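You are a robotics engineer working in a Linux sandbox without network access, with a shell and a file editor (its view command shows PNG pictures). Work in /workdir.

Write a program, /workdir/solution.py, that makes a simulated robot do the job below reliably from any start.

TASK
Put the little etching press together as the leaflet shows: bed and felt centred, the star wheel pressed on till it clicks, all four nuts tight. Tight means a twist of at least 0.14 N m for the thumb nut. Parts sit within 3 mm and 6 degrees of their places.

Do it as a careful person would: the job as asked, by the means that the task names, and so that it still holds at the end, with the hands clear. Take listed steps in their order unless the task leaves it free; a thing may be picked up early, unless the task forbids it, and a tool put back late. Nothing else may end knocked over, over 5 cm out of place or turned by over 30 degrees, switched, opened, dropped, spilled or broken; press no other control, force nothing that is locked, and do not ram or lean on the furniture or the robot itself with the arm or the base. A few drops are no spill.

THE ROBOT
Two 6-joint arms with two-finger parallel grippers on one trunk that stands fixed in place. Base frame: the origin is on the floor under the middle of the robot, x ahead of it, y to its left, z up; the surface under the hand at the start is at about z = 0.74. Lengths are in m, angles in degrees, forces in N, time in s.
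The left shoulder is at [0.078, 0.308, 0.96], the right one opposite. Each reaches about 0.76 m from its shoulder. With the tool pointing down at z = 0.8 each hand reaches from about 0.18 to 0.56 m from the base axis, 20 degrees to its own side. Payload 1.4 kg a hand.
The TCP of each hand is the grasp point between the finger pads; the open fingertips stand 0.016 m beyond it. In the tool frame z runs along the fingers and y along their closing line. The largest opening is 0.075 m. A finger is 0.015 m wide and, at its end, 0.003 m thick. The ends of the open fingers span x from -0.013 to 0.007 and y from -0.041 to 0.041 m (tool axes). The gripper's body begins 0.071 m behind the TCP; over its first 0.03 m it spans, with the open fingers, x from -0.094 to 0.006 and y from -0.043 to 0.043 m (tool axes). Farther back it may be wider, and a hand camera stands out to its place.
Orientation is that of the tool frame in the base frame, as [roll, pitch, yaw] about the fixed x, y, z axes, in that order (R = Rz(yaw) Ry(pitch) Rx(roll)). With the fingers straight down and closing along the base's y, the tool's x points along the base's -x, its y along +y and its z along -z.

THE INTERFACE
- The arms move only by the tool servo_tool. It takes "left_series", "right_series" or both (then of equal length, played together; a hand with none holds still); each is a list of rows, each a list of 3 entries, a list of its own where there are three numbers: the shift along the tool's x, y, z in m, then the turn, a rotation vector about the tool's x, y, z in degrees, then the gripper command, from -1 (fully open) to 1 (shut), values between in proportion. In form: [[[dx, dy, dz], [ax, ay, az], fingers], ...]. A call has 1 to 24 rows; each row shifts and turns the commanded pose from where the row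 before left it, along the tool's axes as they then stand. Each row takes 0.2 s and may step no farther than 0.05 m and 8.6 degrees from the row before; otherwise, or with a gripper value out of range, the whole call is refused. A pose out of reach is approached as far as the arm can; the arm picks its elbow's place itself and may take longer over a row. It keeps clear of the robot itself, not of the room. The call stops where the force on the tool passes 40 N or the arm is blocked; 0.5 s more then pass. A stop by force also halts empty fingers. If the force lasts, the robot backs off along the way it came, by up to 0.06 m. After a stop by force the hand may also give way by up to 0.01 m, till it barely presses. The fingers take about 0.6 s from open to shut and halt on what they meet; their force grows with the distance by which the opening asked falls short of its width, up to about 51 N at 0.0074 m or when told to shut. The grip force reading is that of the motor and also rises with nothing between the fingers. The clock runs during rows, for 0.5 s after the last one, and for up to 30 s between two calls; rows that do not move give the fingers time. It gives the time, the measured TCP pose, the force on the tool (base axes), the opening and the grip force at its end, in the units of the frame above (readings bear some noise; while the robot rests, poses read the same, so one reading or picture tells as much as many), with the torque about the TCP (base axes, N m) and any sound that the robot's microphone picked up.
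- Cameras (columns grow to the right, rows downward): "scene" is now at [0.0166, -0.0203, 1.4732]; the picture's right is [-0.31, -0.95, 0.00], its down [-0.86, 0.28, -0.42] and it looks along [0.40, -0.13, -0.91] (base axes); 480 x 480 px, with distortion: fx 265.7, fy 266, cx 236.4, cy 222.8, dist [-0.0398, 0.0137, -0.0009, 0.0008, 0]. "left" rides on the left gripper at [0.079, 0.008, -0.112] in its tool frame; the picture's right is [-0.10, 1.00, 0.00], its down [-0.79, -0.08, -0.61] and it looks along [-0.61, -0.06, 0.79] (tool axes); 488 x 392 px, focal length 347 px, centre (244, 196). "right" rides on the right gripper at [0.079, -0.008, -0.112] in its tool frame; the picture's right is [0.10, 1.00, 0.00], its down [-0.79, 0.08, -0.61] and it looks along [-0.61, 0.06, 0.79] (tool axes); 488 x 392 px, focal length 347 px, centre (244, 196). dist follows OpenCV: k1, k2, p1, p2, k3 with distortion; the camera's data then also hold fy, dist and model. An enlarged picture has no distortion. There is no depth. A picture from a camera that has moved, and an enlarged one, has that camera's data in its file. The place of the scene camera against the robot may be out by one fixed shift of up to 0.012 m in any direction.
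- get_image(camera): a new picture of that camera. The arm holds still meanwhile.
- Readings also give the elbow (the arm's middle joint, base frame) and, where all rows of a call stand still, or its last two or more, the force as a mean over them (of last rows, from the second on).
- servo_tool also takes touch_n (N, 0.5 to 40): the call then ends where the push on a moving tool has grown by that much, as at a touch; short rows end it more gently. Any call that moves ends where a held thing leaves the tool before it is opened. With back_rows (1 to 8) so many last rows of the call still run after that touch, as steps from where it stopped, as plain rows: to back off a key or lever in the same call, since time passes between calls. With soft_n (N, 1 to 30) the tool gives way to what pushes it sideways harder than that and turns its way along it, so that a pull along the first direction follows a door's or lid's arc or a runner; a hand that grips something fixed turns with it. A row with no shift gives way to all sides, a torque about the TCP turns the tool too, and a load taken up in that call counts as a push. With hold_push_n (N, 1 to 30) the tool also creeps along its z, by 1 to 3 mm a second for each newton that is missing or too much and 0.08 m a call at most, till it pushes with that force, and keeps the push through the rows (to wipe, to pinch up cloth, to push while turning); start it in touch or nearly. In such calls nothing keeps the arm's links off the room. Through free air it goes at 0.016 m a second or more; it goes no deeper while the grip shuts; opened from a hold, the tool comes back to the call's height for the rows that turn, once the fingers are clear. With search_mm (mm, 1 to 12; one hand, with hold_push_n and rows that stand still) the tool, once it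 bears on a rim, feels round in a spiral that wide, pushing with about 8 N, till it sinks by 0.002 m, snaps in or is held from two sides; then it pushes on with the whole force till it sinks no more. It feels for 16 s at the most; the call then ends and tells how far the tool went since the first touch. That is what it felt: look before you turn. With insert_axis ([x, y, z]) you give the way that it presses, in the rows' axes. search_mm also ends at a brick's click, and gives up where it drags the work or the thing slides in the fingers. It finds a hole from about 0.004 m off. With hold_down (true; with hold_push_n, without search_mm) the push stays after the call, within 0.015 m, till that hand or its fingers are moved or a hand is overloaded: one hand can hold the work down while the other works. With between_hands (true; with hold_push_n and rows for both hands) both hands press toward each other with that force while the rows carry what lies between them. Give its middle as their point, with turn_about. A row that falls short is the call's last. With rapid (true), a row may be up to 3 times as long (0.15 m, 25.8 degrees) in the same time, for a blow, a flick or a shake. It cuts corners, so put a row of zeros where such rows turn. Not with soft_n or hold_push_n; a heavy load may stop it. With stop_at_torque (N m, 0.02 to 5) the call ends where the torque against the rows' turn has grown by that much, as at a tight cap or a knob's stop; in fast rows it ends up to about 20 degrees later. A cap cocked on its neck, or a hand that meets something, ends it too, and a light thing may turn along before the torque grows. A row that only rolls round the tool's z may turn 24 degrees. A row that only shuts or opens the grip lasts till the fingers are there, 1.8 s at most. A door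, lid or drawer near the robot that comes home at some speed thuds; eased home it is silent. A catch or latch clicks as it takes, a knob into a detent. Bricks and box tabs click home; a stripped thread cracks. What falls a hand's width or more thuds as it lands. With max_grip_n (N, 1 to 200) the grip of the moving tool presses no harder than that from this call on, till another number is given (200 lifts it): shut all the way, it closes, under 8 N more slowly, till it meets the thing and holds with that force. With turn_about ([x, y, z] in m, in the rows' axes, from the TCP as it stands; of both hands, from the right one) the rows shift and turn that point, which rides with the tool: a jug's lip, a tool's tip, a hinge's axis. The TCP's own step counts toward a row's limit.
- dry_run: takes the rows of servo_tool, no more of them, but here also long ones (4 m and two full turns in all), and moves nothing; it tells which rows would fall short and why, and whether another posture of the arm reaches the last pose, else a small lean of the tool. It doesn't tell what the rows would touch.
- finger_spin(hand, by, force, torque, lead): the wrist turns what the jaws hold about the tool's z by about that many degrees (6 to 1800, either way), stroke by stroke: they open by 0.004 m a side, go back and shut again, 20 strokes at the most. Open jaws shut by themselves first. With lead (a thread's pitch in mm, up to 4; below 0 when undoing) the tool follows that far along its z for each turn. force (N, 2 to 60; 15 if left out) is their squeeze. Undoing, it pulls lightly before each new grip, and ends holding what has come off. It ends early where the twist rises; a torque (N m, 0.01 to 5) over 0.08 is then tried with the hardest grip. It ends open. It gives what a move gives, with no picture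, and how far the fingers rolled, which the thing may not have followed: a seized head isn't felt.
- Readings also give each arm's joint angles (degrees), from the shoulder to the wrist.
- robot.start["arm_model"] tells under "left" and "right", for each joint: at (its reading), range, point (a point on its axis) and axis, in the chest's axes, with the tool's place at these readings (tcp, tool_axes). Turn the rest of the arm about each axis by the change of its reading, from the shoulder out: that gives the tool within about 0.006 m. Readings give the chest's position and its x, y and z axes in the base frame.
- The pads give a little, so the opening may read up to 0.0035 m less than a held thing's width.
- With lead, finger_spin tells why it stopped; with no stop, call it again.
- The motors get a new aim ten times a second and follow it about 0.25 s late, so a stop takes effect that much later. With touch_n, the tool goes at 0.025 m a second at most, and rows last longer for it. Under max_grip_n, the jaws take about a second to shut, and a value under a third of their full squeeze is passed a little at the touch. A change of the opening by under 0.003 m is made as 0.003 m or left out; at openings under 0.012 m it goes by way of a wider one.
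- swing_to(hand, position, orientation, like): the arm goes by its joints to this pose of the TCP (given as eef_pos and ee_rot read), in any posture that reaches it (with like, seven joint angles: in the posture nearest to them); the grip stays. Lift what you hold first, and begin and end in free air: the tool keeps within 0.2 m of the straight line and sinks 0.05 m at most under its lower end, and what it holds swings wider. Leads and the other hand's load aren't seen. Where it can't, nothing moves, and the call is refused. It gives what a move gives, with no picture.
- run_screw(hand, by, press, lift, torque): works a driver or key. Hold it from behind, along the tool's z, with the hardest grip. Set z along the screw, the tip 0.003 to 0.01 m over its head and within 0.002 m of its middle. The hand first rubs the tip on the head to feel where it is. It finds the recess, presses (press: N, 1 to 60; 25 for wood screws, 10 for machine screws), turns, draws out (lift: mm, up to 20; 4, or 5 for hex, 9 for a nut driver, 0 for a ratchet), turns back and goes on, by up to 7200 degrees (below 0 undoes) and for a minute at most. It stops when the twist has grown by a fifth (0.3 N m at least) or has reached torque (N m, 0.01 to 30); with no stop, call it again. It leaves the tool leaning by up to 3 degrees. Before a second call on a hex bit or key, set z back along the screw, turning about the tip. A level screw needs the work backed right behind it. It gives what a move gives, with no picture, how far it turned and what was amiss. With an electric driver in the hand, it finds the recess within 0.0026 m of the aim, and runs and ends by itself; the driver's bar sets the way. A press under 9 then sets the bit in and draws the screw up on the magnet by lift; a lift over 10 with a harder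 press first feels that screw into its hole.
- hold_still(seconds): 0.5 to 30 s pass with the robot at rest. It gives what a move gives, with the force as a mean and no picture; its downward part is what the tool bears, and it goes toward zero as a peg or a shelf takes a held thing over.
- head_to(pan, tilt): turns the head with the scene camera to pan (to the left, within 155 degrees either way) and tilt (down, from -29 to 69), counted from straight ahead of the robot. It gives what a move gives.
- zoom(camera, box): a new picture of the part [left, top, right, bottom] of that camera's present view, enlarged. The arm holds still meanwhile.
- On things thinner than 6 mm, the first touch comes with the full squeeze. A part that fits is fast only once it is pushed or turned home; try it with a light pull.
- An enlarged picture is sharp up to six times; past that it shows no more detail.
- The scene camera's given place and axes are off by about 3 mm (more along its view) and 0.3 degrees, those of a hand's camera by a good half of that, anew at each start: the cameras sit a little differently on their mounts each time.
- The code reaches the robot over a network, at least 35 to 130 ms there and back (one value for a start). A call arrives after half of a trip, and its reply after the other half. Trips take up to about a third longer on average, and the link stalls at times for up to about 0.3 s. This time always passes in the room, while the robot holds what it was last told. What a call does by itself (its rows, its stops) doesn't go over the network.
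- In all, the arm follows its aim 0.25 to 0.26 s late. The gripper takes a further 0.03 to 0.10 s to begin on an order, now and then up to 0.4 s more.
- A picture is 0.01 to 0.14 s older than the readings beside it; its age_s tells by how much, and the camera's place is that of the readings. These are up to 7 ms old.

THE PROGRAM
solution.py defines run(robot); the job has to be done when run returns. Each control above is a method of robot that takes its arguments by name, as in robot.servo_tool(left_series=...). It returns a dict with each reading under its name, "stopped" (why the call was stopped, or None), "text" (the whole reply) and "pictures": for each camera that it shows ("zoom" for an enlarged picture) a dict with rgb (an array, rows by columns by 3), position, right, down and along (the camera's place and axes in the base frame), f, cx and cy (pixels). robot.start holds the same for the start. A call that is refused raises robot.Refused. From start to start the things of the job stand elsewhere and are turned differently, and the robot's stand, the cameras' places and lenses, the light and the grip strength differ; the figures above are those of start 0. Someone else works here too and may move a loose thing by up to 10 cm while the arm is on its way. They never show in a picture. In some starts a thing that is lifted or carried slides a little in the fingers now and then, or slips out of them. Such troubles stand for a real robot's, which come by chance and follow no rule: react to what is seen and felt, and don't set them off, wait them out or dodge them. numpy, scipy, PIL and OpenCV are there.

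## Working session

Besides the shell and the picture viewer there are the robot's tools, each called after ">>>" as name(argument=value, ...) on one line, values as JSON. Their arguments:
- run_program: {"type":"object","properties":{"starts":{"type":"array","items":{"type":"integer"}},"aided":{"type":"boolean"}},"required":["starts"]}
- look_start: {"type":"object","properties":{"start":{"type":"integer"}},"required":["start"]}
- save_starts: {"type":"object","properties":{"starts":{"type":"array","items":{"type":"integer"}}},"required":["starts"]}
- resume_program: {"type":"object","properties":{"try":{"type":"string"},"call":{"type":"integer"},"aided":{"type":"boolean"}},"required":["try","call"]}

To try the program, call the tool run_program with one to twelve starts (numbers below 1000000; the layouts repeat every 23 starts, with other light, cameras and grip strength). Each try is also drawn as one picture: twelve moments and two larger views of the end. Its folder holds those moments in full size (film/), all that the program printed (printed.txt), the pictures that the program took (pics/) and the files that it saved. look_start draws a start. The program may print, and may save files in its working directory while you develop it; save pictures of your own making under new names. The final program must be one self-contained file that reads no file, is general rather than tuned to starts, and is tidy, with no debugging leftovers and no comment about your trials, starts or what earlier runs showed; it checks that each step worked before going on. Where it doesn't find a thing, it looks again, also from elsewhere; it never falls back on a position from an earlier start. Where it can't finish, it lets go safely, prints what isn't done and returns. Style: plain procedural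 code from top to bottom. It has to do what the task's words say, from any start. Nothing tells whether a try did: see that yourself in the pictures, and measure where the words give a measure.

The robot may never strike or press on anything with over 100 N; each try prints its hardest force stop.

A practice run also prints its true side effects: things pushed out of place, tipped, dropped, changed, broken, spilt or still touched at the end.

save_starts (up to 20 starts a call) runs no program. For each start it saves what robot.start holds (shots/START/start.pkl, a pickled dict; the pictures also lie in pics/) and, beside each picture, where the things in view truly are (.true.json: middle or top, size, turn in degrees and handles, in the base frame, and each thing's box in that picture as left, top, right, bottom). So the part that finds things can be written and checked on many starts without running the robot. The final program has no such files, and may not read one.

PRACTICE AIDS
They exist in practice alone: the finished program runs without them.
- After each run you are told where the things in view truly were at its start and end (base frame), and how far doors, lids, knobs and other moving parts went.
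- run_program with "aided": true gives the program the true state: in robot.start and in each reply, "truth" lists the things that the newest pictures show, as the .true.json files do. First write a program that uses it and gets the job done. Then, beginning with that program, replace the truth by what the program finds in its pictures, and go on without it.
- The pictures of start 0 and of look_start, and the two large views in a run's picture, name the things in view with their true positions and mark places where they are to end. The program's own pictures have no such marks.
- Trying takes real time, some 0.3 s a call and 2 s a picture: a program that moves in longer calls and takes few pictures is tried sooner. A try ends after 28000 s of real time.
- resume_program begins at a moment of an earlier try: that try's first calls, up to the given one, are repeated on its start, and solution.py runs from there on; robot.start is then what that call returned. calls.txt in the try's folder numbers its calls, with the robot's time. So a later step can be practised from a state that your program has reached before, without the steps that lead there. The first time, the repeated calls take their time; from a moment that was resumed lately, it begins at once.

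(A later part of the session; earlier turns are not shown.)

```bash
cd /workdir; cat src/75* src/85*
```

```text
# ---------------------------------------------------------------- taking and letting go

SQUEEZE = dict(felt=6, nut=25)


def lifted(T, height):
    return shift(height * Z) @ T


def use(arm):
    """Get the other arm out of the way."""
    if not other(arm).load:
        park(other(arm))


def hover_above(arm, tool, opening, least=20):
    """The lowest pose so far over a pose of the tool that it, and what it holds, keeps well clear of everything."""
    heights = np.arange(0, 186, 5)
    poses, things = lifted(tool, heights[:, None]), obstacles(arm)
    room = clearance(gripper_shape(round(opening)), poses, things, 12)
    if arm.load:
        room = np.minimum(room, clearance(arm.load.shape, poses @ arm.load.T, things, 12))
    margins = leeway(arm, poses)
    in_reach = np.minimum.accumulate(margins) > min(1, margins[0] - 1)
    return poses[np.where(in_reach, room + 10 * heights.clip(max=least), -np.inf).argmax()]


def opening_for(arm, tool, width):
    """How wide to open at a pose of the tool, so as to be about as far from the part as from what is next to it."""
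    openings = np.minimum(width + np.array([6, 8, 11, 14, 18]), WIDEST).round().astype(int)
    things = obstacles(arm)
    rooms = [min(apart(gripper_shape(w), tool[None], shape, T, 9)[0] for shape, T in things) for w in openings]
    return openings[np.argmax(rooms)]


def note_bump(pick):
    """Remember where the fingertips were when a grasp failed."""
    world.bumps += list(fingertips(pick.arm.tool, pick.span).reshape(2, 2, 3).mean(0))


def come_down(arm, goal):
    """Bring the tool to a pose below it, feeling its way if that is far; False if it is held up."""
    height = spot(arm.tool)[2] - spot(goal)[2]
    if height > 10:
        steer(arm, lifted(goal, height), 1.5)
        if feel_toward(arm, goal, 8, 14):
            return False
    slide(arm, goal)
    return True


def back_off(part, pick):
    """Take the open fingers up from something that they have met on their way to a part."""
    note_bump(pick)
    slide(pick.arm, hover_above(pick.arm, pick.arm.tool, pick.arm.opening))
    loosen(part, six((3, 1), (2, 5)))
    return False


def reach_for(part, pick):
    """Bring the open fingers round a part; False if it is not where it was expected."""
    arm, planned = pick.arm, where(part)

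    def target():
        return (where(part) if part is world.base else nearest_twin(part.kind, where(part), planned)) @ pick.hold

    use(arm)
    opening = opening_for(arm, target(), pick.span)
    set_fingers(arm, opening)
    travel(arm, hover_above(arm, target(), opening))
    if part is not world.base:
        loosen(part, six((2, 1), (1, 2)))
    if not look(arm.camera, [part]):
        if not (go_to_see(arm, part) and look(arm.camera, [part])):
            part.found = part.seated
            search(zoom(arm.camera, np.zeros(2), arm.camera.size), [part], 0.66)
            world.phantoms.append(spot(planned))
            return False
        travel(arm, hover_above(arm, target(), opening))
    if not alike(part.kind, where(part), planned, 14, 12) or leeway(arm, target()) < 0:
        return False
    poses = shift(np.arange(8, spot(arm.tool)[2] - spot(target())[2] + 9, 2.)[:, None] * Z) @ target()
    room = clearance(gripper_shape(round(pick.width - 4)), poses, [(part.shape, where(part))], 5)
    over = 8 + 2 * (np.flatnonzero(room < 4).max(initial=-1) + 1)
    run_up = plan_run_up(arm, target(), Z)
    if not come_down(arm, lifted(target(), over + 14)):
        return back_off(part, pick)
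    arrive(arm, lifted(target(), over + 4), run_up)
    look(arm.camera, [part])
    for _ in range(3):
        if arrive(arm, lifted(target(), over - 2), run_up) < 1:
            break
    if feel_toward(arm, target(), 3):
        return back_off(part, pick)
    steer(arm, target(), 1.8, 1)
    pick.closing = (target() @ inverse(pick.hold) @ pick.square)[:3, 1]
    pick.middle = spot(target() @ inverse(pick.hold) @ pick.square, PINCH)
    return True


def grip(part, pick):
    """Take hold of a part; False if that did not work."""
    arm = pick.arm
    if not reach_for(part, pick):
        return False
    opening = arm.opening
    set_fingers(arm, 0, max_grip_n=SQUEEZE.get(part.kind, 200))
    if not -7 < arm.opening - pick.width < 3:
        note_bump(pick)
        set_fingers(arm, opening)
        slide(arm, hover_above(arm, arm.tool, opening))
        loosen(part, six((5, 1), (3, 10)))
        return False
    attach(part, arm)
    arm.load, arm.width, arm.gripped = part, pick.width, arm.opening
    if part is not world.base:
        middle = spot(inverse(arm.tool), pick.middle)
        part.T = shift(middle * [1, 0, 1]) @ turn(swing(arm.tool[:3, :3].T @ pick.closing, Y)) @ shift(-middle) @ part.T
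    loosen(part, np.array([0.8, 1.2, 0.8, 2, 2, 2]))
    return True


def let_go(arm, onto, spare=8):
    """Open the fingers a little; the part stays on the base or (None) in the room."""
    relax(arm)
    part, arm.load = arm.load, None
    attach(part, onto)
    loosen(part, six(1.5, 2))
    set_fingers(arm, min(arm.width + spare, WIDEST))


def withdraw(arm):
    """Take a hand up until it is well clear; empty fingers first go back along themselves where that is freer."""
    steps = np.arange(3, 31, 3)[:, None]
    up, back = (room_along(arm, solve(arm, shift(steps * way) @ arm.tool), 3, False).min() for way in (Z, -arm.tool[:3, 2]))
    if back > up + 1 and not arm.load:
        slide(arm, arm.tool @ shift(-25 * Z), 8)
    slide(arm, hover_above(arm, arm.tool, arm.opening, 30), 6 if arm.load else 8)


def take(part, pick):
    """Grip a part, lift it and see how it sits in the fingers; False if that did not work."""
    if not grip(part, pick):
        return False
    part.source = where(part)
    withdraw(pick.arm)
    unsettle(pick.arm)
    look(pick.arm.camera, [part])
    return True


def put_down(arm, T):
    """Set the load down on the table or a board, at about the pose T."""
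    part = arm.load
    travel(arm, lifted(T, 25) @ inverse(part.T))
    look(arm.camera, [part])
    T = nearest_twin(part.kind, T, where(part))
    slide(arm, lifted(T, 8) @ inverse(part.T))
    feel_toward(arm, lifted(T, -4) @ inverse(part.T), 2)
    let_go(arm, None)
    withdraw(arm)
    rest = lying(part.kind, fallen(part, where(part)))[0]
    racked = part.kind in RACKED and spot(where(part))[2] > spot(rest)[2] + 5 and over_board(rest)
    restart(part, where(part) if racked else rest, six((4, 2 if racked else 0.5), (2, 6)))
    part.found = bool(look(arm.camera, [part]))


def shunned_by_base():
    """The room round the base, as shapes and poses, in which nothing is to be put down."""
    return [(make_shape([box(-135, 135, -125, 85, 0, 150)], 50), where(world.base))]


def set_aside(part, shunned, B, most=np.inf):
    """Try to move a loose part to a free place from which it can best be taken to the base at B.

    False if there is no way to do so that costs less than most.
    """
    places = free_places(part, shunned)
    if not len(places):
        return False
    part.dead_ends.append(where(part))
    onward = onward_costs(part, places, B)
    best = Record(cost=most, pick=None)
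    for pick in detour_picks(part, places, onward)[:16]:
        plan = place_plan(pick.arm, part, pick.square, pick.width, places, onward) if pick.cost < best.cost - 3 else None
        if plan and max(pick.cost, pick.own + plan.cost) < best.cost:
            best = Record(cost=max(pick.cost, pick.own + plan.cost), pick=pick)
    if best.pick and take(part, best.pick):
        put_away(best.pick.arm, places, onward)
    return bool(best.pick)


def put_away(arm, places, onward):
    """Put the load down at the best of the places, or else where it came from."""
    plan = place_plan(arm, arm.load, inverse(arm.load.T), arm.width, places, onward)
    put_down(arm, plan.T if plan else arm.load.source)


def stow(arm):
    """Put the load down where it can best be taken up again."""
    places = free_places(arm.load, shunned_by_base())
    if not len(places):
        return put_down(arm, arm.load.source)
    put_away(arm, places, onward_costs(arm.load, places, where(world.base)))


def loose_parts():
    return [part for part in world.parts[1:] if part.found and part.on is None]


def take_costs(part, places):
    """The cost of reaching a part at each of the places, whatever lies around it."""
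    index = np.arange(len(grasps(part.kind).costs))
    return np.min([lying_costs(arm, part.kind, places, index).min(1) for arm in world.arms], axis=0)


def descent(opening, tools):
    """The gripper's shape, and its poses on the way down to these."""
    return gripper_shape(round(opening)), np.concatenate([lifted(tools, height) for height in (0, 15, 35)])


def open_picks(part, B):
    """Ways to take a part, best straight to its seat, if no other loose ones lay around; each with the room that it needs."""
    T, found = where(part), []
    for arm in world.arms:
        for costs in (seat_costs(arm, part.kind, open_seats(part.kind)[0], B), NO_WAY + grasps(part.kind).costs):
            found += picks(arm, part, T, costs, 60, loose_parts())
    return [Record(cost=pick.cost, room=[descent(pick.span + 7, T @ pick.hold[None])]) for pick in found]


def hooks(part):
    """Ways to swing an end of a long, flat part nearer with the shut fingers behind it, each with the room that it needs."""
    T, found = where(part), []
    level = inverse(T) @ shift(spot(T)) @ turn(Z, yaw_of(T))
    corners = apply(inverse(level), part.shape.corners)
    half, floor = corners.max(0), ground(spot(T)[None])[0] - spot(T)[2]
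    finger_room = make_shape([box(-22, 22, -half[1] - 14, half[1] + 14, -half[2], half[2])], 20)
    for end, side, angle in itertools.product(SIGNS, SIGNS, (27, 36, 45)):
        pivot = shift(-0.55 * end * half[0] * X)
        path = level @ pivot @ turn(Z, -end * side * np.linspace(0, angle, angle // 2)) @ inverse(pivot)
        swings = path @ inverse(level)
        likely = T @ swings[-3:-2]
        nearer = spot(T)[0] - spot(likely[0])[0]
        if nearer <= 0:
            continue
        cost = min(onward_costs(part, likely, where(world.base))[0], 20 + take_costs(part, likely)[0]) + angle / 8 - nearer / 20
        room = [(part.shape, T @ swings[::-3]), (finger_room, T @ path[-1:] @ shift(end * (half[0] - 22) * X))]
        edge = corners[side * corners[:, 1] > half[1] - 1, 2].max()
        low = max(min(half[2] - 6.5, edge - 3), floor + 1.5)
        for arm, lean, roll in itertools.product(world.arms, range(10, 51, 10), (0, 90, -90)):
            tip = [end * (half[0] - 14), side * (half[1] + 2.5 + (edge - low) * np.tan(lean * RAD)), low]
            tools = path @ shift(tip) @ pointing(90 * side, lean) @ shift([-3 if roll else -7, 0, -16]) @ turn(Z, roll)
            reach = reach_cost(arm, T @ tools, [25 * Z]).max()
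            if reach < np.inf and clearance(gripper_shape(0), T @ tools[::2], obstacles(arm, loose_parts())).min() > 0.3:
                found.append(Record(arm=arm, tools=tools, swing=swings[-1], room=room + [descent(0, T @ tools[::4])],
                                    cost=cost + reach + lean / 20 + 4 * bool(roll)))
    return found


def draw_nearer(part, hook):
    """Swing a flat part that is out of reach toward the robot, unless it is not where it was expected."""
    arm, planned = hook.arm, where(part)
    use(arm)
    set_fingers(arm, 0, max_grip_n=15)
    travel(arm, lifted(planned @ hook.tools[0], 25))
    for height in (14, 8):
        loosen(part, six((2, 1), (1, 2)))
        part.found = bool(look(arm.camera, [part]))
        if not part.found or not alike(part.kind, where(part), planned, 14, 12):
            return
        T = nearest_twin(part.kind, where(part), planned)
        steer(arm, lifted(T @ hook.tools[0], height))
    feel_toward(arm, T @ hook.tools[0], 3)
    follow(arm, T @ hook.tools[1:], touch_n=14)
    withdraw(arm)
    restart(part, T @ hook.swing, six(10, 10))
    part.found = False


def lying_in(room):
    """The loose parts that lie in a room, which is given as shapes with their poses."""
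    return [part for part in loose_parts() if any(apart(shape, poses, part.shape, where(part), 5).min() < 3 for shape, poses in room)]


def work_free(part, shunned, B, waiting):
    """Set a part aside, or draw it nearer, or do so to one that hinders this and is not waiting; False if nothing works."""
    far = part.kind in RAISED and take_costs(part, where(part)[None])[0] > 4
    if set_aside(part, shunned, B, 55 if far else NO_WAY):
        return True
    plans, tried = hooks(part) if far else open_picks(part, B), list(waiting)
    for plan in plans:
        plan.hinderers = [neighbour for neighbour in lying_in(plan.room) if neighbour is not part]
        plan.cost += sum(30 if neighbour in waiting else 10 for neighbour in plan.hinderers)
    plans.sort(key=lambda plan: plan.cost)
    for plan in itertools.takewhile(lambda plan: plan.hinderers, plans):
        for neighbour in plan.hinderers:
            if neighbour not in tried and len(waiting) < 2:
                tried.append(neighbour)
                if work_free(neighbour, shunned + [(shape, T) for shape, poses in plan.room for T in poses], B, waiting + [part]):
                    return True
    free = [plan for plan in plans if far and not plan.hinderers]
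    if not free and set_aside(part, shunned, B):
        return True
    if far and plans:
        draw_nearer(part, (free or plans)[0])
    return far and bool(plans)


def get_at(parts, shunned, B):
    """Do the next thing toward setting one of some parts aside; if there is none, have them looked for anew."""
    if not any(work_free(part, shunned, B, []) for part in parts):
        world.phantoms += [spot(where(part)) for part in parts if part.doubtful]
        for part in parts:
            part.found = False
        raise Trouble(f'no way to take the {parts[0].kind}')


# ---------------------------------------------------------------- bringing parts to their seats

def true_seat(kind, seat):
    """A seat, shifted sideways as far as the parts that form it are seen to be off their own places."""
    offsets = []
    for host in mounted():
        if (kind, host.kind) == ('felt', 'bed'):
            return shift(spot(host.T) * X) @ seat
        if (kind, host.kind) == ('wheel', 'drive'):
            offsets.append(spot(host.T, -70 * Y) - spot(SEATS['drive'][0], -70 * Y))
        elif kind in ('drive', 'top', 'block') and host.kind == 'cheek' and spot(host.T)[1] * spot(seat)[1] > -500:
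            offsets.append(spot(host.T, 112 * Z) - spot(SEATS['cheek'][host.number], 112 * Z))
    return shift(np.mean(offsets or [0 * Z], axis=0).clip(-1.5, 1.5) * (way_out(kind) == 0)) @ seat


def seat_miss(part, seat):
    """The step from where a part is to its seat, in the base's axes."""
    T, seat = inverse(where(world.base)) @ where(part), true_seat(part.kind, seat)
    miss = between(nearest_twin(part.kind, T, seat), seat)
    if part.kind in ROLLERS + ('nut', 'wheel'):
        miss[5 if part.kind == 'nut' else 4] = 0
    return miss


def height_over(part, seat):
    return -seat_miss(part, seat)[:3] @ way_out(part.kind)


def off_line(part, seat):
    """How far a part is to the side of the line along which it goes to its seat."""
    return norm(np.cross(seat_miss(part, seat)[:3], way_out(part.kind)))


def over_seat(arm, seat, height):
    """The pose of the tool that holds its load so far out from a seat."""
    kind = arm.load.kind
    return where(world.base) @ shift(height * way_out(kind)) @ true_seat(kind, seat) @ inverse(arm.load.T)


def measure(part, seat, cameras):
    """Look at a part, its seat and the press around that; say whether the part was seen."""
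    points = np.concatenate([apply(T, part.shape.corners) for T in (where(part), where(world.base) @ seat)])
    kinds = ('cheek', 'drive', 'bridge') + LAYERS * (part.kind in LAYERS)
    near = [neighbour for neighbour in mounted() if neighbour is not part and neighbour.kind in kinds]
    seen = [body for camera in cameras for body in look(camera, [world.base] + near + [part], points, 25)]
    if world.base not in seen and world.base.last.amount > 60 and seek_base(surroundings([where(world.base)])):
        raise Trouble('the base has been moved')
    return part in seen


def second_look(arm, part, seat):
    """Have an empty hand look at a part and its seat from the side; say whether the part was seen."""
    if not go_to_see(arm, part):
        return False
    seen = measure(part, seat, [arm.camera])
    park(arm)
    return seen


def line_up(arm, seat, aside, height):
    """Bring the load, by sight, to so far out from a seat that is moved by aside."""
    part = arm.load
    run_up = plan_run_up(arm, arm.tool, where(world.base)[:3, :3] @ way_out(part.kind))
    arrive(arm, over_seat(arm, aside @ seat, height + 6), run_up)
    measure(part, seat, [arm.camera, world.scene])
    for attempt in range(5):
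        arrive(arm, over_seat(arm, aside @ seat, height), run_up)
        if not attempt:
            measure(part, seat, [arm.camera, world.scene])
        if off_line(part, aside @ seat) < 0.6 + 0.15 * attempt and abs(height_over(part, seat) - height) < 2.5:
            return


def push_in(arm, push, **options):
    """Push the load toward its seat with a force."""
    axis = arm.tool[:3, :3].T @ where(world.base)[:3, :3] @ -way_out(arm.load.kind)
    return servo([(arm, [arm.aim] * 10)], hold_push_n=push, insert_axis=axis.tolist(), **options)


def after_contact(arm, seat):
    """See how far out from its seat the load is, now that it may have been pushed about."""
    unsettle(arm)
    loosen(arm.load, six(0.3, 0.5))
    measure(arm.load, seat, [arm.camera, world.scene])
    return height_over(arm.load, seat)


def slanted(seat, side, over, share=1.0):
    """The move that lowers the end of a roller on one side (1, -1 or 0 for neither) and shifts it so far to that side."""
    return shift(spot(seat) + over * side * Y) @ turn(X, -6 * share * side) @ shift(-spot(seat))


def tuck_poses(arm, plan, aside, side):
    """The way of a roller into its narrow gap: low end first, then against that side so that the high end clears."""
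    stages = [(-1.3, -4.5, 1), (4, -4.5, 1), (3.5, -8, 0.85), (1.5, -12, 0.3), (0, -15, 0)]
    return [over_seat(arm, aside @ slanted(plan.seat, side, over, share) @ plan.seat, max(ENTRY[arm.load.kind] + height, plan.drop))
            for over, height, share in stages]


def low_sides(arm, plan):
    """The sides on which the end of a roller can go in first, the better one first."""
    def room(side):
        tools = np.array(tuck_poses(arm, plan, np.eye(4), side))
        return min(leeway(arm, tools).min(), leeway(arm, lifted(tools[0], 18)), room_along(arm, solve(arm, tools), 9, False).min())

    return sorted((side for side in SIGNS if room(side) > 1.5), key=room, reverse=True) or [0]


def enter(arm, plan, aside, side):
    """Line the load up and bring it a short way into the press; False if it is caught there."""
    part, entry = arm.load, ENTRY[arm.load.kind]
    if part.kind not in ROLLERS:
        line_up(arm, plan.seat, aside, entry + 3.5)
        return not feel_toward(arm, over_seat(arm, aside @ plan.seat, max(entry - 13, plan.drop or -2.5)), 1.6)
    line_up(arm, plan.seat, aside @ slanted(plan.seat, side, -1.3), entry + 6)
    creep(arm, tuck_poses(arm, plan, aside, side))
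    return after_contact(arm, plan.seat) < max(entry - 9, plan.drop + 1.5) and abs(seat_miss(part, plan.seat)[3]) < 4.5


def lower(arm, plan, aside, side, searching):
    """Move the load on until it is near enough to its seat to be let go; False if it gets stuck."""
    kind, end = arm.load.kind, plan.drop or -2.5
    stuck = not enter(arm, plan, aside, side)
    if stuck and kind in ROLLERS:
        return False
    if not stuck and ENTRY[kind] - 13 > end:
        stuck = feel_toward(arm, over_seat(arm, plan.seat, end), 5, 14)
    reached = np.inf
    while (height := after_contact(arm, plan.seat)) > plan.drop + (2 if stuck else 2.5 if kind == 'block' else 3.5):
        if height > reached - 2:
            return False
        reached = height
        if stuck and (height > ENTRY[kind] - 5 or kind == 'block'):
            if not searching or off_line(arm.load, plan.seat) > 4 or norm(seat_miss(arm.load, plan.seat)[3:]) > 8:
                return False
            push_in(arm, 8, search_mm=7)
            if off_line(arm.load, plan.seat) > 7:
                return False
        stuck = feel_toward(arm, over_seat(arm, plan.seat, end), 3, 14)
    return True


def lay_true(arm, plan):
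    """Lift the bed or the felt a little and lay it down anew, until it is in the middle."""
    aside = np.zeros(3)
    for count in range(5):
        if norm(seat_miss(arm.load, plan.seat)[:2] * [0.6, 1]) < 0.8 + 0.1 * count:
            return
        seat = shift(aside) @ plan.seat
        creep(arm, [lifted(arm.tool, 7), over_seat(arm, seat, plan.drop + 9), over_seat(arm, seat, plan.drop or -0.5)])
        after_contact(arm, plan.seat)
        aside += seat_miss(arm.load, plan.seat)[:3] * [0.7, 0.5, 0]


def insert(arm, plan):
    """Bring the load into its seat, after each failure a little to another side; return the plan that worked."""
    part, entry, out = arm.load, ENTRY[arm.load.kind], way_out(arm.load.kind)
    near, far = circle(0 * Z, out, 1.3, 5)[0][[0, 2, 4, 1, 3]], circle(0 * Z, out, 2.2, 6)[0][[0, 3, 1, 4, 2, 5]]
    unseen = 0
    for attempt, aside in enumerate([0 * Z] * (1 + (part.kind in ROLLERS + ('wheel',))) + [*near, 0 * Z, *far]):
        travel(arm, over_seat(arm, plan.seat, entry + 18))
        seen = measure(part, plan.seat, [arm.camera])
        if attempt in (1, 7) or not seen:
            seen |= second_look(other(arm), part, plan.seat)
        unseen = 0 if seen else unseen + 1
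        if unseen > 1:
            raise Trouble(f'the {part.kind} is not seen in the fingers')
        sides = low_sides(arm, plan) if part.kind in ROLLERS else [0]
        searching = attempt >= dict(wheel=2, block=2).get(part.kind, 7)
        if lower(arm, plan, shift(aside), sides[attempt % len(sides)], searching):
            if part.kind != 'nut' or start_thread(arm, plan.number):
                return plan
        slide(arm, over_seat(arm, plan.seat, entry + 10), 5)
        unsettle(arm)
        plan = seat_plan(arm, part, plan.number, inverse(part.T), arm.width)
        if not plan:
            raise Trouble(f'the {part.kind} has turned too far in the fingers')
    raise Trouble(f'the {part.kind} does not go in')


def sits(part, number):
    """Whether a part is in a seat; a nut, the wheel, the bed or the felt may have some way to go, and a roller has play."""
    seat = SEATS[part.kind][number]
    miss, height = seat_miss(part, seat), height_over(part, seat)
    deep = abs(height) < 2.5 or 0 < height < dict(nut=12, wheel=7).get(part.kind, 0)
    aside = norm(miss[:2] * [1, 0.6]) if part.kind in ROLLERS else \
        norm(miss[:2] * [0.2, 1]) if part.kind in LAYERS else off_line(part, seat)
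    play = 5 if part.kind == 'nut' and height < 5 else 2.2
    return deep and aside < play and norm(miss[3:]) < dict(bridge=9, nut=9, wheel=6).get(part.kind, 4)


def note_seated(part, number):
    """Note that a part sits in a seat: a roller can then be off only along its shaft, and the felt rides on the bed."""
    attach(part, world.base)
    part.seated, part.number = True, number
    B, seat = where(world.base), SEATS[part.kind][number]
    miss = seat_miss(part, seat)
    if part.kind in ROLLERS:
        restart(part, B @ nudge(part.T, miss * [1, 0, 1, 1, 0, 1]), ROLLER_PLAY, world.base)
    if part.kind in LAYERS:
        holder = parts_of('bed')[0] if part.kind == 'felt' else world.base
        restart(part, B @ nudge(true_seat(part.kind, seat), -miss * [1, 1, 0, 0, 0, 1]), LAYER_PLAY, holder)


def unseat(part):
    attach(part, None)
    part.seated, part.number, part.twists, part.tight = False, None, [], False


def release(arm, plan):
    """Let go of a part at its seat and check that it sits there."""
    part = arm.load
    let_go(arm, world.base)
    withdraw(arm)
    seat = lifted(plan.seat, ENTRY['nut'] - 0.5) if part.kind == 'nut' else plan.seat
    for again in (False, True):
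        restart(part, where(world.base) @ seat, LAYER_PLAY if part.kind in LAYERS else six(1.5, 2), world.base)
        part.found = second_look(arm, part, seat) if again else measure(part, seat, [arm.camera, world.scene])
        if part.kind == 'wheel' and world.clicked:
            part.T, part.found = nudge(part.T, seat_miss(part, seat)), True
        if part.found and sits(part, plan.number):
            return note_seated(part, plan.number)
    unseat(part)
    raise Trouble(f'the {part.kind} does not sit right')


def fetch(loose, number):
    """Take one of some loose parts such that it can go to a seat; return the arm and the plan, or None for now."""
    options = [(pick, part) for part in loose for pick in direct_picks(part, number, where(part))[:6]]
    best = Record(cost=np.inf)
    for pick, part in sorted(options, key=lambda option: option[0].cost):
        plan = seat_plan(pick.arm, part, number, pick.square, pick.width) if pick.cost < best.cost - 2 else None
        if plan and max(pick.cost, pick.own + plan.cost) < best.cost:
            best = Record(cost=max(pick.cost, pick.own + plan.cost), pick=pick, part=part)
    if best.cost == np.inf:
        return get_at(loose, shunned_by_base(), where(world.base))
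    if take(best.part, best.pick):
        plan = seat_plan(best.pick.arm, best.part, number, inverse(best.part.T), best.pick.width)
        return (best.pick.arm, plan) if plan else stow(best.pick.arm)


def advance(kind):
    """Do the next thing that brings a part of a kind nearer to its seat."""
    find_missing()
    loose = [part for part in loose_parts() if part.kind == kind]
    if not loose:
        for part in parts_of(kind):
            part.sought = False
        world.phantoms = []
        raise Trouble(f'a {kind} is not to be found')
    for part, number in itertools.product(loose, open_seats(kind)):
        if sits(part, number):
            return note_seated(part, number)
    strays = blockers(where(world.base)[None], kind == 'wheel')
    if strays and strays[0].kind != kind:
        return get_at(strays[:1], shunned_by_base(), where(world.base))
    number = open_seats(kind)[0]
    fetched = fetch(strays[:1] or loose, number)
    if fetched:
        arm, plan = fetched
        world.clicked &= kind != 'wheel'
        plan = insert(arm, plan)
        if kind in LAYERS:
            lay_true(arm, plan)
        if kind == 'wheel':
            attempt(press_home, arm, plan.seat, tries=1)
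        release(arm, plan)


def mount(kind):
    """Bring all parts of a kind to their seats."""
    for _ in range(5 * len(SEATS[kind]) + 5):
        if open_seats(kind):
            advance(kind)
    if open_seats(kind):
        raise Trouble(f'no headway with the {kind}')
    if kind == 'wheel' and not world.clicked:
        press_again(parts_of('wheel')[0])
        if not world.clicked:
            raise Trouble('the wheel does not click')
```

```bash
cd /workdir; cat src/40* src/50*
```

```text
# ---------------------------------------------------------------- what is known, and how well

world = Record(robot=None, cov=np.zeros((0, 0)), bodies=[], parts=[], fixtures=[], boards=[], arms=[], scene=None,
               base=None, table=None, racks=[], bumps=[], phantoms=[], braces=[], hauls=0, clicked=False,
               dice=np.random.default_rng(0))

USUAL_LOAD = np.array([0, 9, 5, 0.4, 0, 0])
PLAY = np.array([0.17, 0.06, 0.04, 0.05, 0.1, 0.08])
WANDER = np.array([0.05, 0.07, 0.07, 0.1, 0.1, 0.1])


def claim(sigmas):
    """Add unknowns with these standard deviations to the filter and return their indices."""
    count = len(world.cov)
    world.cov = np.pad(world.cov, (0, len(sigmas)))
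    world.cov[count:, count:] = np.diag(np.square(sigmas))
    return slice(count, count + len(sigmas))


def six(mm, degrees):
    """Standard deviations of a pose; each argument is one number, or a pair for level and upright."""
    return np.concatenate([np.broadcast_to(v, 2)[[0, 0, 1]] for v in (mm, degrees)]).astype(float)


def add_body(T, sigmas, on=None, **more):
    """A rigid body with pose T in the frame of what it is on: an arm, another body or (None) the room."""
    body = Record(T=T, on=on, slot=claim(sigmas), **more)
    world.bodies.append(body)
    return body


def is_arm(thing):
    return hasattr(thing, 'side')


def error_terms(arm, u, play):
    """A joint is off by a constant, by its sag, by its play and by a wandering rest: the four factors."""
    return np.stack([1 + 0 * u, gravity_load(arm, u) - USUAL_LOAD, play + 0 * u, 1 + 0 * u], axis=-2)


def joint_error(arm, u, play=0):
    return (error_terms(arm, u, play) * arm.error).sum(-2)


def true_joints(arm):
    return arm.read + joint_error(arm, arm.read, arm.play)


def where(thing):
    """The pose of a body, or of an arm's tool, in the room."""
    if thing is None:
        return np.eye(4)
    return thing.tool if is_arm(thing) else where(thing.on) @ thing.T


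def both(R):
    return np.kron(np.eye(2), R[:3, :3])


def lever(offset):
    """How a point at an offset shifts and turns with a nudge."""
    L = np.eye(6)
    L[:3, 3:] = np.cross(np.eye(3), offset).T * RAD
    return L


def sway(thing, point):
    """How a point riding on a thing shifts and turns with each unknown of the filter."""
    J = np.zeros((6, len(world.cov)))
    if thing is None:
        return J
    if is_arm(thing):
        frames = links(thing, true_joints(thing))
        axes = [T[:3, :3] @ axis for T, axis in zip(frames, JOINT_AXES)]
        screws = np.array([np.r_[np.cross(a, point - spot(T)) * RAD, a] for T, a in zip(frames, axes)]).T
        J[:, thing.slot] = np.hstack([screws * term for term in error_terms(thing, thing.read, thing.play)])
        return J
    J[:, thing.slot] = lever(point - spot(where(thing))) @ both(where(thing.on))
    return J + sway(thing.on, point)


def absorb(H, information, pull):
    """Kalman update with a measurement of H @ unknowns, given by its information matrix and vector."""
    cross = world.cov @ H.T
    gain = cross @ np.linalg.inv(np.eye(len(H)) + information @ H @ cross)
    change = gain @ pull
    world.cov = world.cov - gain @ information @ cross.T
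    world.cov = (world.cov + world.cov.T) / 2
    for body in world.bodies:
        body.T = nudge(body.T, change[body.slot])
    for arm in world.arms:
        arm.error += change[arm.slot].reshape(4, 6)
        arm.tool = forward(arm, true_joints(arm))


def spread(body, sigmas):
    """The covariance of a body's pose if it shifts, and turns about its middle or the fingers, by sigmas."""
    pivot = PINCH if is_arm(body.on) else spot(body.T, (body.shape.low + body.shape.high) / 2)
    L = lever(spot(body.T) - pivot) * sigmas
    return L @ L.T


def assume(body, T, sigmas):
    """Take it as measured that a body has the pose T on what it is on."""
    information = np.linalg.inv(spread(body, sigmas))
    absorb(np.eye(len(world.cov))[body.slot], information, information @ between(body.T, T))


def loosen(body, sigmas):
    """Allow for the body having moved."""
    world.cov[body.slot, body.slot] += spread(body, sigmas)


def unsettle(arm):
    """Allow for the joints having given way, unread, to a new load."""
    rest = slice(arm.slot.stop - 6, arm.slot.stop)
    world.cov[rest, rest] += np.diag(WANDER ** 2)


def attach(body, holder):
    """From now on the body rides on holder."""
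    T = where(body)
    F = both(where(holder)).T @ (sway(body, spot(T)) - sway(holder, spot(T)))
    rows = F @ world.cov
    rows[:, body.slot] = rows @ F.T
    world.cov[body.slot, :], world.cov[:, body.slot] = rows, rows.T
    body.T, body.on = inverse(where(holder)) @ T, holder


def restart(body, T, sigmas, holder=None):
    """Forget where a body was, and begin anew from a pose in the room."""
    world.cov[body.slot, :] = world.cov[:, body.slot] = 0
    body.T, body.on = inverse(where(holder)) @ T, holder
    loosen(body, sigmas)


def note_joints(arm, u):
    """Follow the arm to new joint readings."""
    change = u - arm.read
    play = np.clip(arm.play + change / PLAY, -1, 1)
    keep = np.exp(-np.abs(change).max() / 25)
    rest = slice(arm.slot.stop - 6, arm.slot.stop)
    world.cov[rest, :] *= keep
    world.cov[:, rest] *= keep
    world.cov[rest, rest] += np.diag((1 - keep ** 2) * WANDER ** 2 + (0.15 * PLAY * (play - arm.play)) ** 2)
    arm.error[3] *= keep
    arm.read, arm.play = u, play
    arm.tool = forward(arm, true_joints(arm))


def tool_reading(reply, arm):
    T = shift(np.array(reply[arm.name + '_eef_pos']) * 1000)
    T[:3, :3] = Rotation.from_euler('xyz', reply[arm.name + '_ee_rot'], degrees=True).as_matrix()
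    return T


def camera_reading(picture):
    U, _, V = np.linalg.svd(np.c_[picture['right'], picture['down'], picture['along']])
    return frame(np.array(picture['position']) * 1000, *(U @ V).T)


def add_camera(name, picture, T, sigmas, on=None):
    height, width = picture['rgb'].shape[:2]
    return add_body(T, sigmas, on, name=name, given=T, size=np.array([width, height]), f=picture['f'],
                    centre=np.array([picture['cx'], picture['cy']]), barrel=picture.get('dist', [0, 0])[:2])


def wake(robot):
    """Set up the arms and cameras from the first readings."""
    world.robot = robot
    pictures = robot.start['pictures']
    world.scene = add_camera('scene', pictures['scene'], camera_reading(pictures['scene']), six(7, 0.4))
    for name, side in (('left', 1), ('right', -1)):
        sigmas = np.r_[2, 2.5, 2, 3, 1.5, 2.5, 0, 0.25, 0.25, 0.3, 0.3, 0.3, 0.04 + 0 * PLAY, WANDER]
        arm = Record(name=name, side=side, slot=claim(sigmas), error=np.zeros((4, 6)), play=np.zeros(6), load=None,
                     opening=robot.start[name + '_opening'] * 1000, fingers=-1.0, force=np.zeros(3), barred=[])
        arm.error[2] = -PLAY
        arm.aim = tool_reading(robot.start, arm)
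        arm.read = solve(arm, arm.aim)
        arm.tool = arm.aim
        arm.camera = add_camera(name, pictures[name], inverse(arm.aim) @ camera_reading(pictures[name]),
                                six(1.5, 0.25), arm)
        world.arms.append(arm)


# ---------------------------------------------------------------- fitting models to pictures

NOTHING = Record(score=0.0, amount=0.0, surprise=0.0)
ROLLER_PLAY = np.array([0.4, 1, 0.5, 0.3, 0.3, 0.35])
LAYER_PLAY = np.array([3, 1, 0.2, 0.2, 0.12, 0.7])


def pixels(view, points):
    """Where points given in the camera's frame lie in a view."""
    return points[..., :2] / np.maximum(points[..., 2:], 1) * view.f + view.centre


def make_view(camera, rgb, f, centre):
    return Record(camera=camera, rgb=rgb, f=f, centre=np.array(centre), size=np.array(rgb.shape[1::-1]),
                  smooth=cv2.GaussianBlur(rgb.astype(np.float32), (0, 0), 0.8))


def zoom(camera, low, high, most=6):
    """An enlarged view of at least this box of the camera's picture."""
    share = np.clip(((high - low) / camera.size).max(), 1 / most, 1)
    half = camera.size * share / 2
    middle = np.clip((low + high) / 2, half, camera.size - half)
    box_ = np.r_[middle - half, middle + half].clip(0, np.tile(camera.size, 2))
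    picture = world.robot.zoom(camera=camera.name, box=box_.tolist())['pictures']['zoom']
    if camera.on is not None:
        note_joints(camera.on, solve(camera.on, camera_reading(picture) @ inverse(camera.given)))
    return make_view(camera, picture['rgb'], picture['f'], (picture['cx'], picture['cy']))


def plain_pixels(camera, points):
    """Where points of the room lie in a camera's own picture, with the lens's distortion."""
    seen = apply(inverse(where(camera)), points)
    flat = (seen[:, :2] / np.maximum(seen[:, 2:], 1)).clip(-1.2, 1.2)
    r2 = (flat ** 2).sum(1, keepdims=True)
    return flat * (1 + camera.barrel[0] * r2 + camera.barrel[1] * r2 ** 2) * camera.f + camera.centre


def zoom_on(camera, points, margin=8.0):
    """An enlarged view of points of the room, with a margin in mm around them."""
    uv = plain_pixels(camera, points)
    pad = margin * camera.f / norm(points - spot(where(camera))).min()
    return zoom(camera, (uv.min(0) - pad).clip(0, camera.size), (uv.max(0) + pad).clip(0, camera.size),
                6 if camera.on is None else 4)


def screens(part, view, without=()):
    """All that may hide a part from a camera: shapes, their poses and how much to shrink them by."""
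    things = [(board.shape, where(board), 2.5) for board in world.boards]
    things += [(body.shape, where(body), 0.12) for body in world.parts if body not in (part, *without) and body.found]
    things += [(gripper_shape(round(arm.opening), arm is not view.camera.on), arm.tool, -0.6) for arm in world.arms]
    return things + [(limb, T, 0) for arm in world.arms for limb, T in limbs(arm, true_joints(arm))]


def in_sight(points, eye, things):
    """Which points of the room none of the things hides from eye."""
    clear = np.ones(len(points), bool)
    if not len(points):
        return clear
    middle = points.mean(0)
    spread, way = norm(points - middle).max(), unit(middle - eye)
    for shape, T, slack in things:
        centre = spot(T, (shape.low + shape.high) / 2) - eye
        off = norm(centre - way * np.clip(centre @ way, 0, norm(middle - eye)))
        if off < spread + norm(shape.high - shape.low) / 2 and clear.any():
            back = inverse(T)
            clear[clear] = ~hidden(shape, apply(back, points[clear]), spot(back, eye), slack)
    return clear


def edge_samples(shape, T, view, C, things):
    """The visible edge points of a shape at T from a camera at C, with their pixels, normals and weights."""
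    if isinstance(shape, list):
        return group_samples(shape, T, view, C, things)
    eye = spot(inverse(T), spot(C))
    points, tangents = outline(shape, eye)
    M = inverse(C) @ T
    seen = apply(M, points)
    uv = pixels(view, seen)
    keep = np.flatnonzero((seen[:, 2] > 20) & ((uv > 3) & (uv < view.size - 4)).all(1))
    keep = keep[~hidden(shape, points[keep], eye)]
    keep = keep[in_sight(apply(T, points[keep]), spot(C), things)]
    way = (pixels(view, apply(M, points[keep] + 0.1 * tangents[keep])) - uv[keep]) * 10
    return Record(points=points[keep], uv=uv[keep], normals=unit(way)[:, ::-1] * [-1, 1],
                  weights=np.minimum(1, norm(way) * shape.step / 3))


def group_samples(group, T, view, C, things):
    """The same for a group of shapes, each with its pose in the frame T."""
    members = [(shape, T @ M, 0.12) for shape, M in group]
    each = [edge_samples(shape, P, view, C, things + members[:i] + members[i + 1:]) for i, (shape, P, _) in enumerate(members)]
    return Record(points=np.concatenate([apply(M, samples.points) for samples, (_, M) in zip(each, group)]),
                  **{name: np.concatenate([getattr(samples, name) for samples in each]) for name in ('uv', 'normals', 'weights')})


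def edge_slopes(samples, T, view, C):
    """How far each sample moves along its normal for a nudge of the shape."""
    room = apply(T, samples.points)
    seen = apply(inverse(C), room)
    slope = np.c_[samples.normals, -(samples.normals * seen[:, :2]).sum(1) / seen[:, 2]] * view.f / seen[:, 2:]
    slope = slope @ C[:3, :3].T
    return np.c_[slope, np.cross(room - spot(T), slope) * RAD], pixels(view, seen)


def nearby_edges(view, samples, reach):
    """The four strongest edges of the picture along each sample's normal: their offsets and strengths (0 to 1)."""
    steps = np.arange(-reach - 2, reach + 3, dtype=np.float32)
    profile = 0
    for aside in (-1.5, 0, 1.5):
        start = samples.uv - 0.5 + samples.normals[:, ::-1] * [aside, -aside]
        grid = (start[:, None] + samples.normals[:, None] * steps[:, None]).astype(np.float32)
        profile = profile + cv2.remap(view.smooth, grid, None, cv2.INTER_LINEAR, borderMode=cv2.BORDER_REPLICATE)
    slope = norm(profile[:, 2:] - profile[:, :-2]) / 6
    a, b, c = slope[:, :-2], slope[:, 1:-1], slope[:, 2:]
    peaks = np.where((b > a) & (b >= c), b, 0)
    offsets = (steps[2:-2] + 0.5 * (a - c) / np.minimum(a - 2 * b + c, -1e-6)) * (peaks > 0)
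    best = np.argsort(-peaks, axis=1)[:, :4]
    peaks = np.take_along_axis(peaks, best, 1)
    return np.take_along_axis(offsets, best, 1), peaks ** 2 / (peaks ** 2 + 4.0 ** 2)


def likely_shifts(view, samples, reach, count):
    """The shifts (pixels) within reach at which the samples lie best on edges of their own direction."""
    low = (samples.uv.min(0) - reach - 4).clip(0).astype(int) // 2 * 2
    high = np.minimum(samples.uv.max(0) + reach + 4, view.size).astype(int) // 2 * 2
    small = cv2.resize(view.smooth[low[1]:high[1], low[0]:high[0]], None, fx=0.5, fy=0.5, interpolation=cv2.INTER_AREA)
    gx, gy = cv2.Sobel(small, -1, 1, 0) / 8, cv2.Sobel(small, -1, 0, 1) / 8
    r = int(reach / 2)
    bins = np.round(np.arctan2(samples.normals[:, 1], samples.normals[:, 0]) / np.pi * 8).astype(int) % 8
    cells = np.round((samples.uv - low) / 2 - 0.5).astype(int)
    votes = np.zeros((2 * r + 1, 2 * r + 1), np.float32)
    for b in np.unique(bins):
        c, s = np.cos(b * np.pi / 8), np.sin(b * np.pi / 8)
        head_on, aside = ((gx * c + gy * s) ** 2).sum(2), ((gy * c - gx * s) ** 2).sum(2)
        match = cv2.GaussianBlur((head_on / (head_on + 4 * aside + 25)).astype(np.float32), (0, 0), 1)
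        match = cv2.copyMakeBorder(match, r, r + 2, r, r + 2, cv2.BORDER_CONSTANT, value=0.1)
        for (u, v), weight in zip(cells[bins == b], samples.weights[bins == b]):
            votes += weight * match[v:v + 2 * r + 1, u:u + 2 * r + 1]
    peaks = np.argwhere(votes == cv2.dilate(votes, np.ones((5, 5), np.uint8)))
    return (peaks[np.argsort(-votes[tuple(peaks.T)])[:count], ::-1] - r) * 2.0


def settle(shape, T, step, view, C, things, prior, doubt):
    """Refine the nudge that lays a shape on the picture's edges, from about doubt pixels off."""
    stages = [(20, (8, 6, 4, 3)), (10, (3, 2.5, 2, 1.5)), (5, (1.5, 1, 1, 0.8))]
    for reach, widths in stages[0 if doubt > 3.5 else 1:]:
        samples = edge_samples(shape, nudge(T, step), view, C, things)
        if samples.weights.sum() < 8:
            return NOTHING
        offsets, strengths = nearby_edges(view, samples, reach)
        for width in np.repeat(widths, 2):
            J, uv = edge_slopes(samples, nudge(T, step), view, C)
            misses = offsets - ((uv - samples.uv) * samples.normals).sum(1, keepdims=True)
            shares = strengths * np.exp(-0.5 * (misses / width) ** 2)
            shares /= shares.sum(1, keepdims=True) + 0.15
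            information = J.T @ (J * (shares.sum(1) * samples.weights / width ** 2)[:, None])
            pull = J.T @ ((shares * misses).sum(1) * samples.weights / width ** 2) + information @ step
            step = np.linalg.solve(information + prior, pull)
    amount = samples.weights.sum()
    return Record(score=shares.sum(1) @ samples.weights / amount, amount=amount, step=step, information=information,
                  pull=pull, surprise=np.sqrt(step @ prior @ step), T=nudge(T, step))


def fit(shape, T, cov, view, things, tries=3):
    """The best fit of a shape expected at T with the covariance cov; its score runs from 0 to about 0.85."""
    C = where(view.camera)
    samples = edge_samples(shape, T, view, C, things)
    if samples.weights.sum() < 8:
        return NOTHING
    cov = cov + 1e-4 * np.eye(6)
    prior = np.linalg.inv(cov)
    J = edge_slopes(samples, T, view, C)[0]
    doubt = np.sqrt(np.percentile(((J @ cov) * J).sum(1), 90))
    starts = [np.zeros(6)]
    if doubt > 3.5:
        shifts = likely_shifts(view, samples, min(3 * doubt, 150), tries)
        starts = [np.linalg.solve(J.T @ J / 100 + prior, J.T @ (samples.normals @ s) / 100) for s in shifts]
    fits = [settle(shape, T, step, view, C, things, prior, doubt) for step in starts]
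    return max(fits, key=lambda found: found.score and found.score - 0.002 * found.surprise ** 2)


def relative_sway(thing, camera, point):
    return sway(thing, point) - sway(camera, point)


def fit_error(part, view, rough=0.0):
    """The covariance of what even the best fit of a part gets wrong; it is largest along the line of sight."""
    way = spot(where(part), (part.shape.low + part.shape.high) / 2) - spot(where(view.camera))
    blur = 0.08 + 0.0005 * norm(way)
    cov = np.diag(six(blur + 4 * rough, 0.1 + 25 * blur / part.shape.radius + rough) ** 2)
    cov[:3, :3] += np.outer(way, way) * ((0.006 if view.camera.on else 0.025) + 1.2 * blur / part.shape.radius) ** 2
    return cov


def learn(part, view, found):
    """Update the filter with a fit; say whether the change was small enough to be taken at its word."""
    rough = 0.1 * max(norm(found.step[3:]), norm(found.step[:3]) / 5) * (view.camera.on is not None)
    rough *= rough > 0.2
    damp = np.linalg.inv(np.eye(6) + found.information @ fit_error(part, view, rough))
    absorb(relative_sway(part, view.camera, spot(where(part))), damp @ found.information, damp @ found.pull)
    return not rough


def doubt_about(part, view, extra):
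    """The covariance of a part's pose as a camera sees it, with extra standard deviations allowed."""
    H, R = relative_sway(part, view.camera, spot(where(part))), both(where(part.on))
    return H @ world.cov @ H.T + R @ spread(part, extra) @ R.T + fit_error(part, view) / 2


def try_fit(part, view, extra=np.zeros(6)):
    """Fit a part where it is expected, with extra standard deviations allowed for its pose."""
    T = where(part)
    no_spin = np.eye(6) - np.outer(*2 * [np.r_[0 * Z, T[:3, 1]]]) * (part.kind in ROLLERS)
    return fit(part.shape, T, no_spin @ doubt_about(part, view, extra) @ no_spin, view, screens(part, view))


def fits_better(moved, stays, least):
    """Whether the fit that lets a thing move is to be preferred to the one that keeps it in place."""
    return moved.score > max(least, stays.score + (0.05 if stays.surprise < 3.5 else -0.01))


def follow_base(view, reach=5, yaws=(0,)):
    """See whether the base, with all that is on it, has been pushed by about reach or turned by a yaw; if so, take that."""
    base, slack = world.base, six((reach, 0.01), (0.01, 4))
    group = [(part.shape, inverse(base.T) @ where(part)) for part in [base] + mounted()]
    things, starts = screens(base, view, mounted()), nudge(base.T, np.outer(yaws, np.r_[0 * Z, Z]))
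    stays = fit(group, base.T, doubt_about(base, view, np.zeros(6)), view, things)
    if stays.amount < 150 or stays.score > 0.72 and stays.surprise < 3.5:
        return False
    fits = [fit(group, T, doubt_about(base, view, slack), view, things) for T in starts]
    best = np.argmax([found.score * (found.amount > 0.7 * stays.amount) for found in fits])
    if fits[best].amount < 150 or not fits_better(fits[best], stays, 0.58):
        return False
    base.T = starts[best]
    loosen(base, slack)
    learn(base, view, fits[best])
    return True


def slack_of(part):
    """How much a part may have moved unnoticed."""
    if part is world.base or part.seated and part.kind == 'cheek':
        return six((5, 0.01), (0.01, 4))
    if part.seated and part.kind in ('bridge', 'nut', 'block'):
        return six((0.4, 1.5), 3)
    if part.seated and part.kind in ROLLERS + LAYERS:
        return 1.5 * (ROLLER_PLAY if part.kind in ROLLERS else LAYER_PLAY)
    return six(3, 8) if is_arm(part.on) else six((6, 1.5), (2, 8)) if part.on is None else six(2.5, 4)


def follow_load(part, view, least):
    """See whether a part in the fingers has turned far about their line; if that fits better than least, take it."""
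    cov, things = np.diag(six(2, 3) ** 2), screens(part, view)
    poses = part.on.tool @ shift(PINCH) @ turn(Y, np.arange(-63, 64, 6)) @ shift(-PINCH) @ part.T
    best = max((fit(part.shape, T, cov, view, things, 2) for T in poses), key=lambda found: found.score * (found.amount > 60))
    if best.score > least and best.amount > 60:
        restart(part, best.T, six(2, 3), part.on)


def sight(part, view, least=0.5):
    """Fit a part to a view and, if it is there or has moved just a little, learn from it."""
    found = try_fit(part, view)
    in_other_hand = is_arm(part.on) and part.on is not view.camera.on
    if is_arm(part.on) and not in_other_hand and found.amount > 60 and found.score < least:
        follow_load(part, view, max(0.58, try_fit(part, view, slack_of(part)).score + 0.05))
        found = try_fit(part, view)
    if found.amount > 45 and not in_other_hand and (found.score < 0.74 or found.surprise > 3.5):
        moved = try_fit(part, view, slack_of(part))
        better = fits_better(moved, found, least + 0.08) and (moved.surprise < 3.5 or part.kind in LAYERS or not part.seated)
        if better and world.base.on is None and (part is world.base or part.seated and part.kind == 'cheek'):
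            found = try_fit(part, view) if follow_base(view) else found
        elif better and (part.on is not None or colour_share(part, moved.T, view) > 0.35):
            loosen(part, slack_of(part))
            found = moved
    part.last = found
    if found.score < least or found.surprise > (6 if found.amount > 45 and found.score > 0.6 else 3) or found.amount < 25:
        return False
    for _ in range(2):
        if found.score < least or learn(part, view, found):
            break
        found = try_fit(part, view)
    return True


def look(camera, parts, points=None, margin=8.0):
    """Take an enlarged picture of some parts (or of the points given) and return those that were seen in it."""
    if points is None:
        points = np.concatenate([apply(where(part), part.shape.corners) for part in parts])
    H = relative_sway(parts[0], camera, points.mean(0))
    view = zoom_on(camera, points, margin + 2 * np.sqrt(np.diag(H @ world.cov @ H.T)[:3].max()))
    world.view = view
    return [part for part in parts if sight(part, view)]
```

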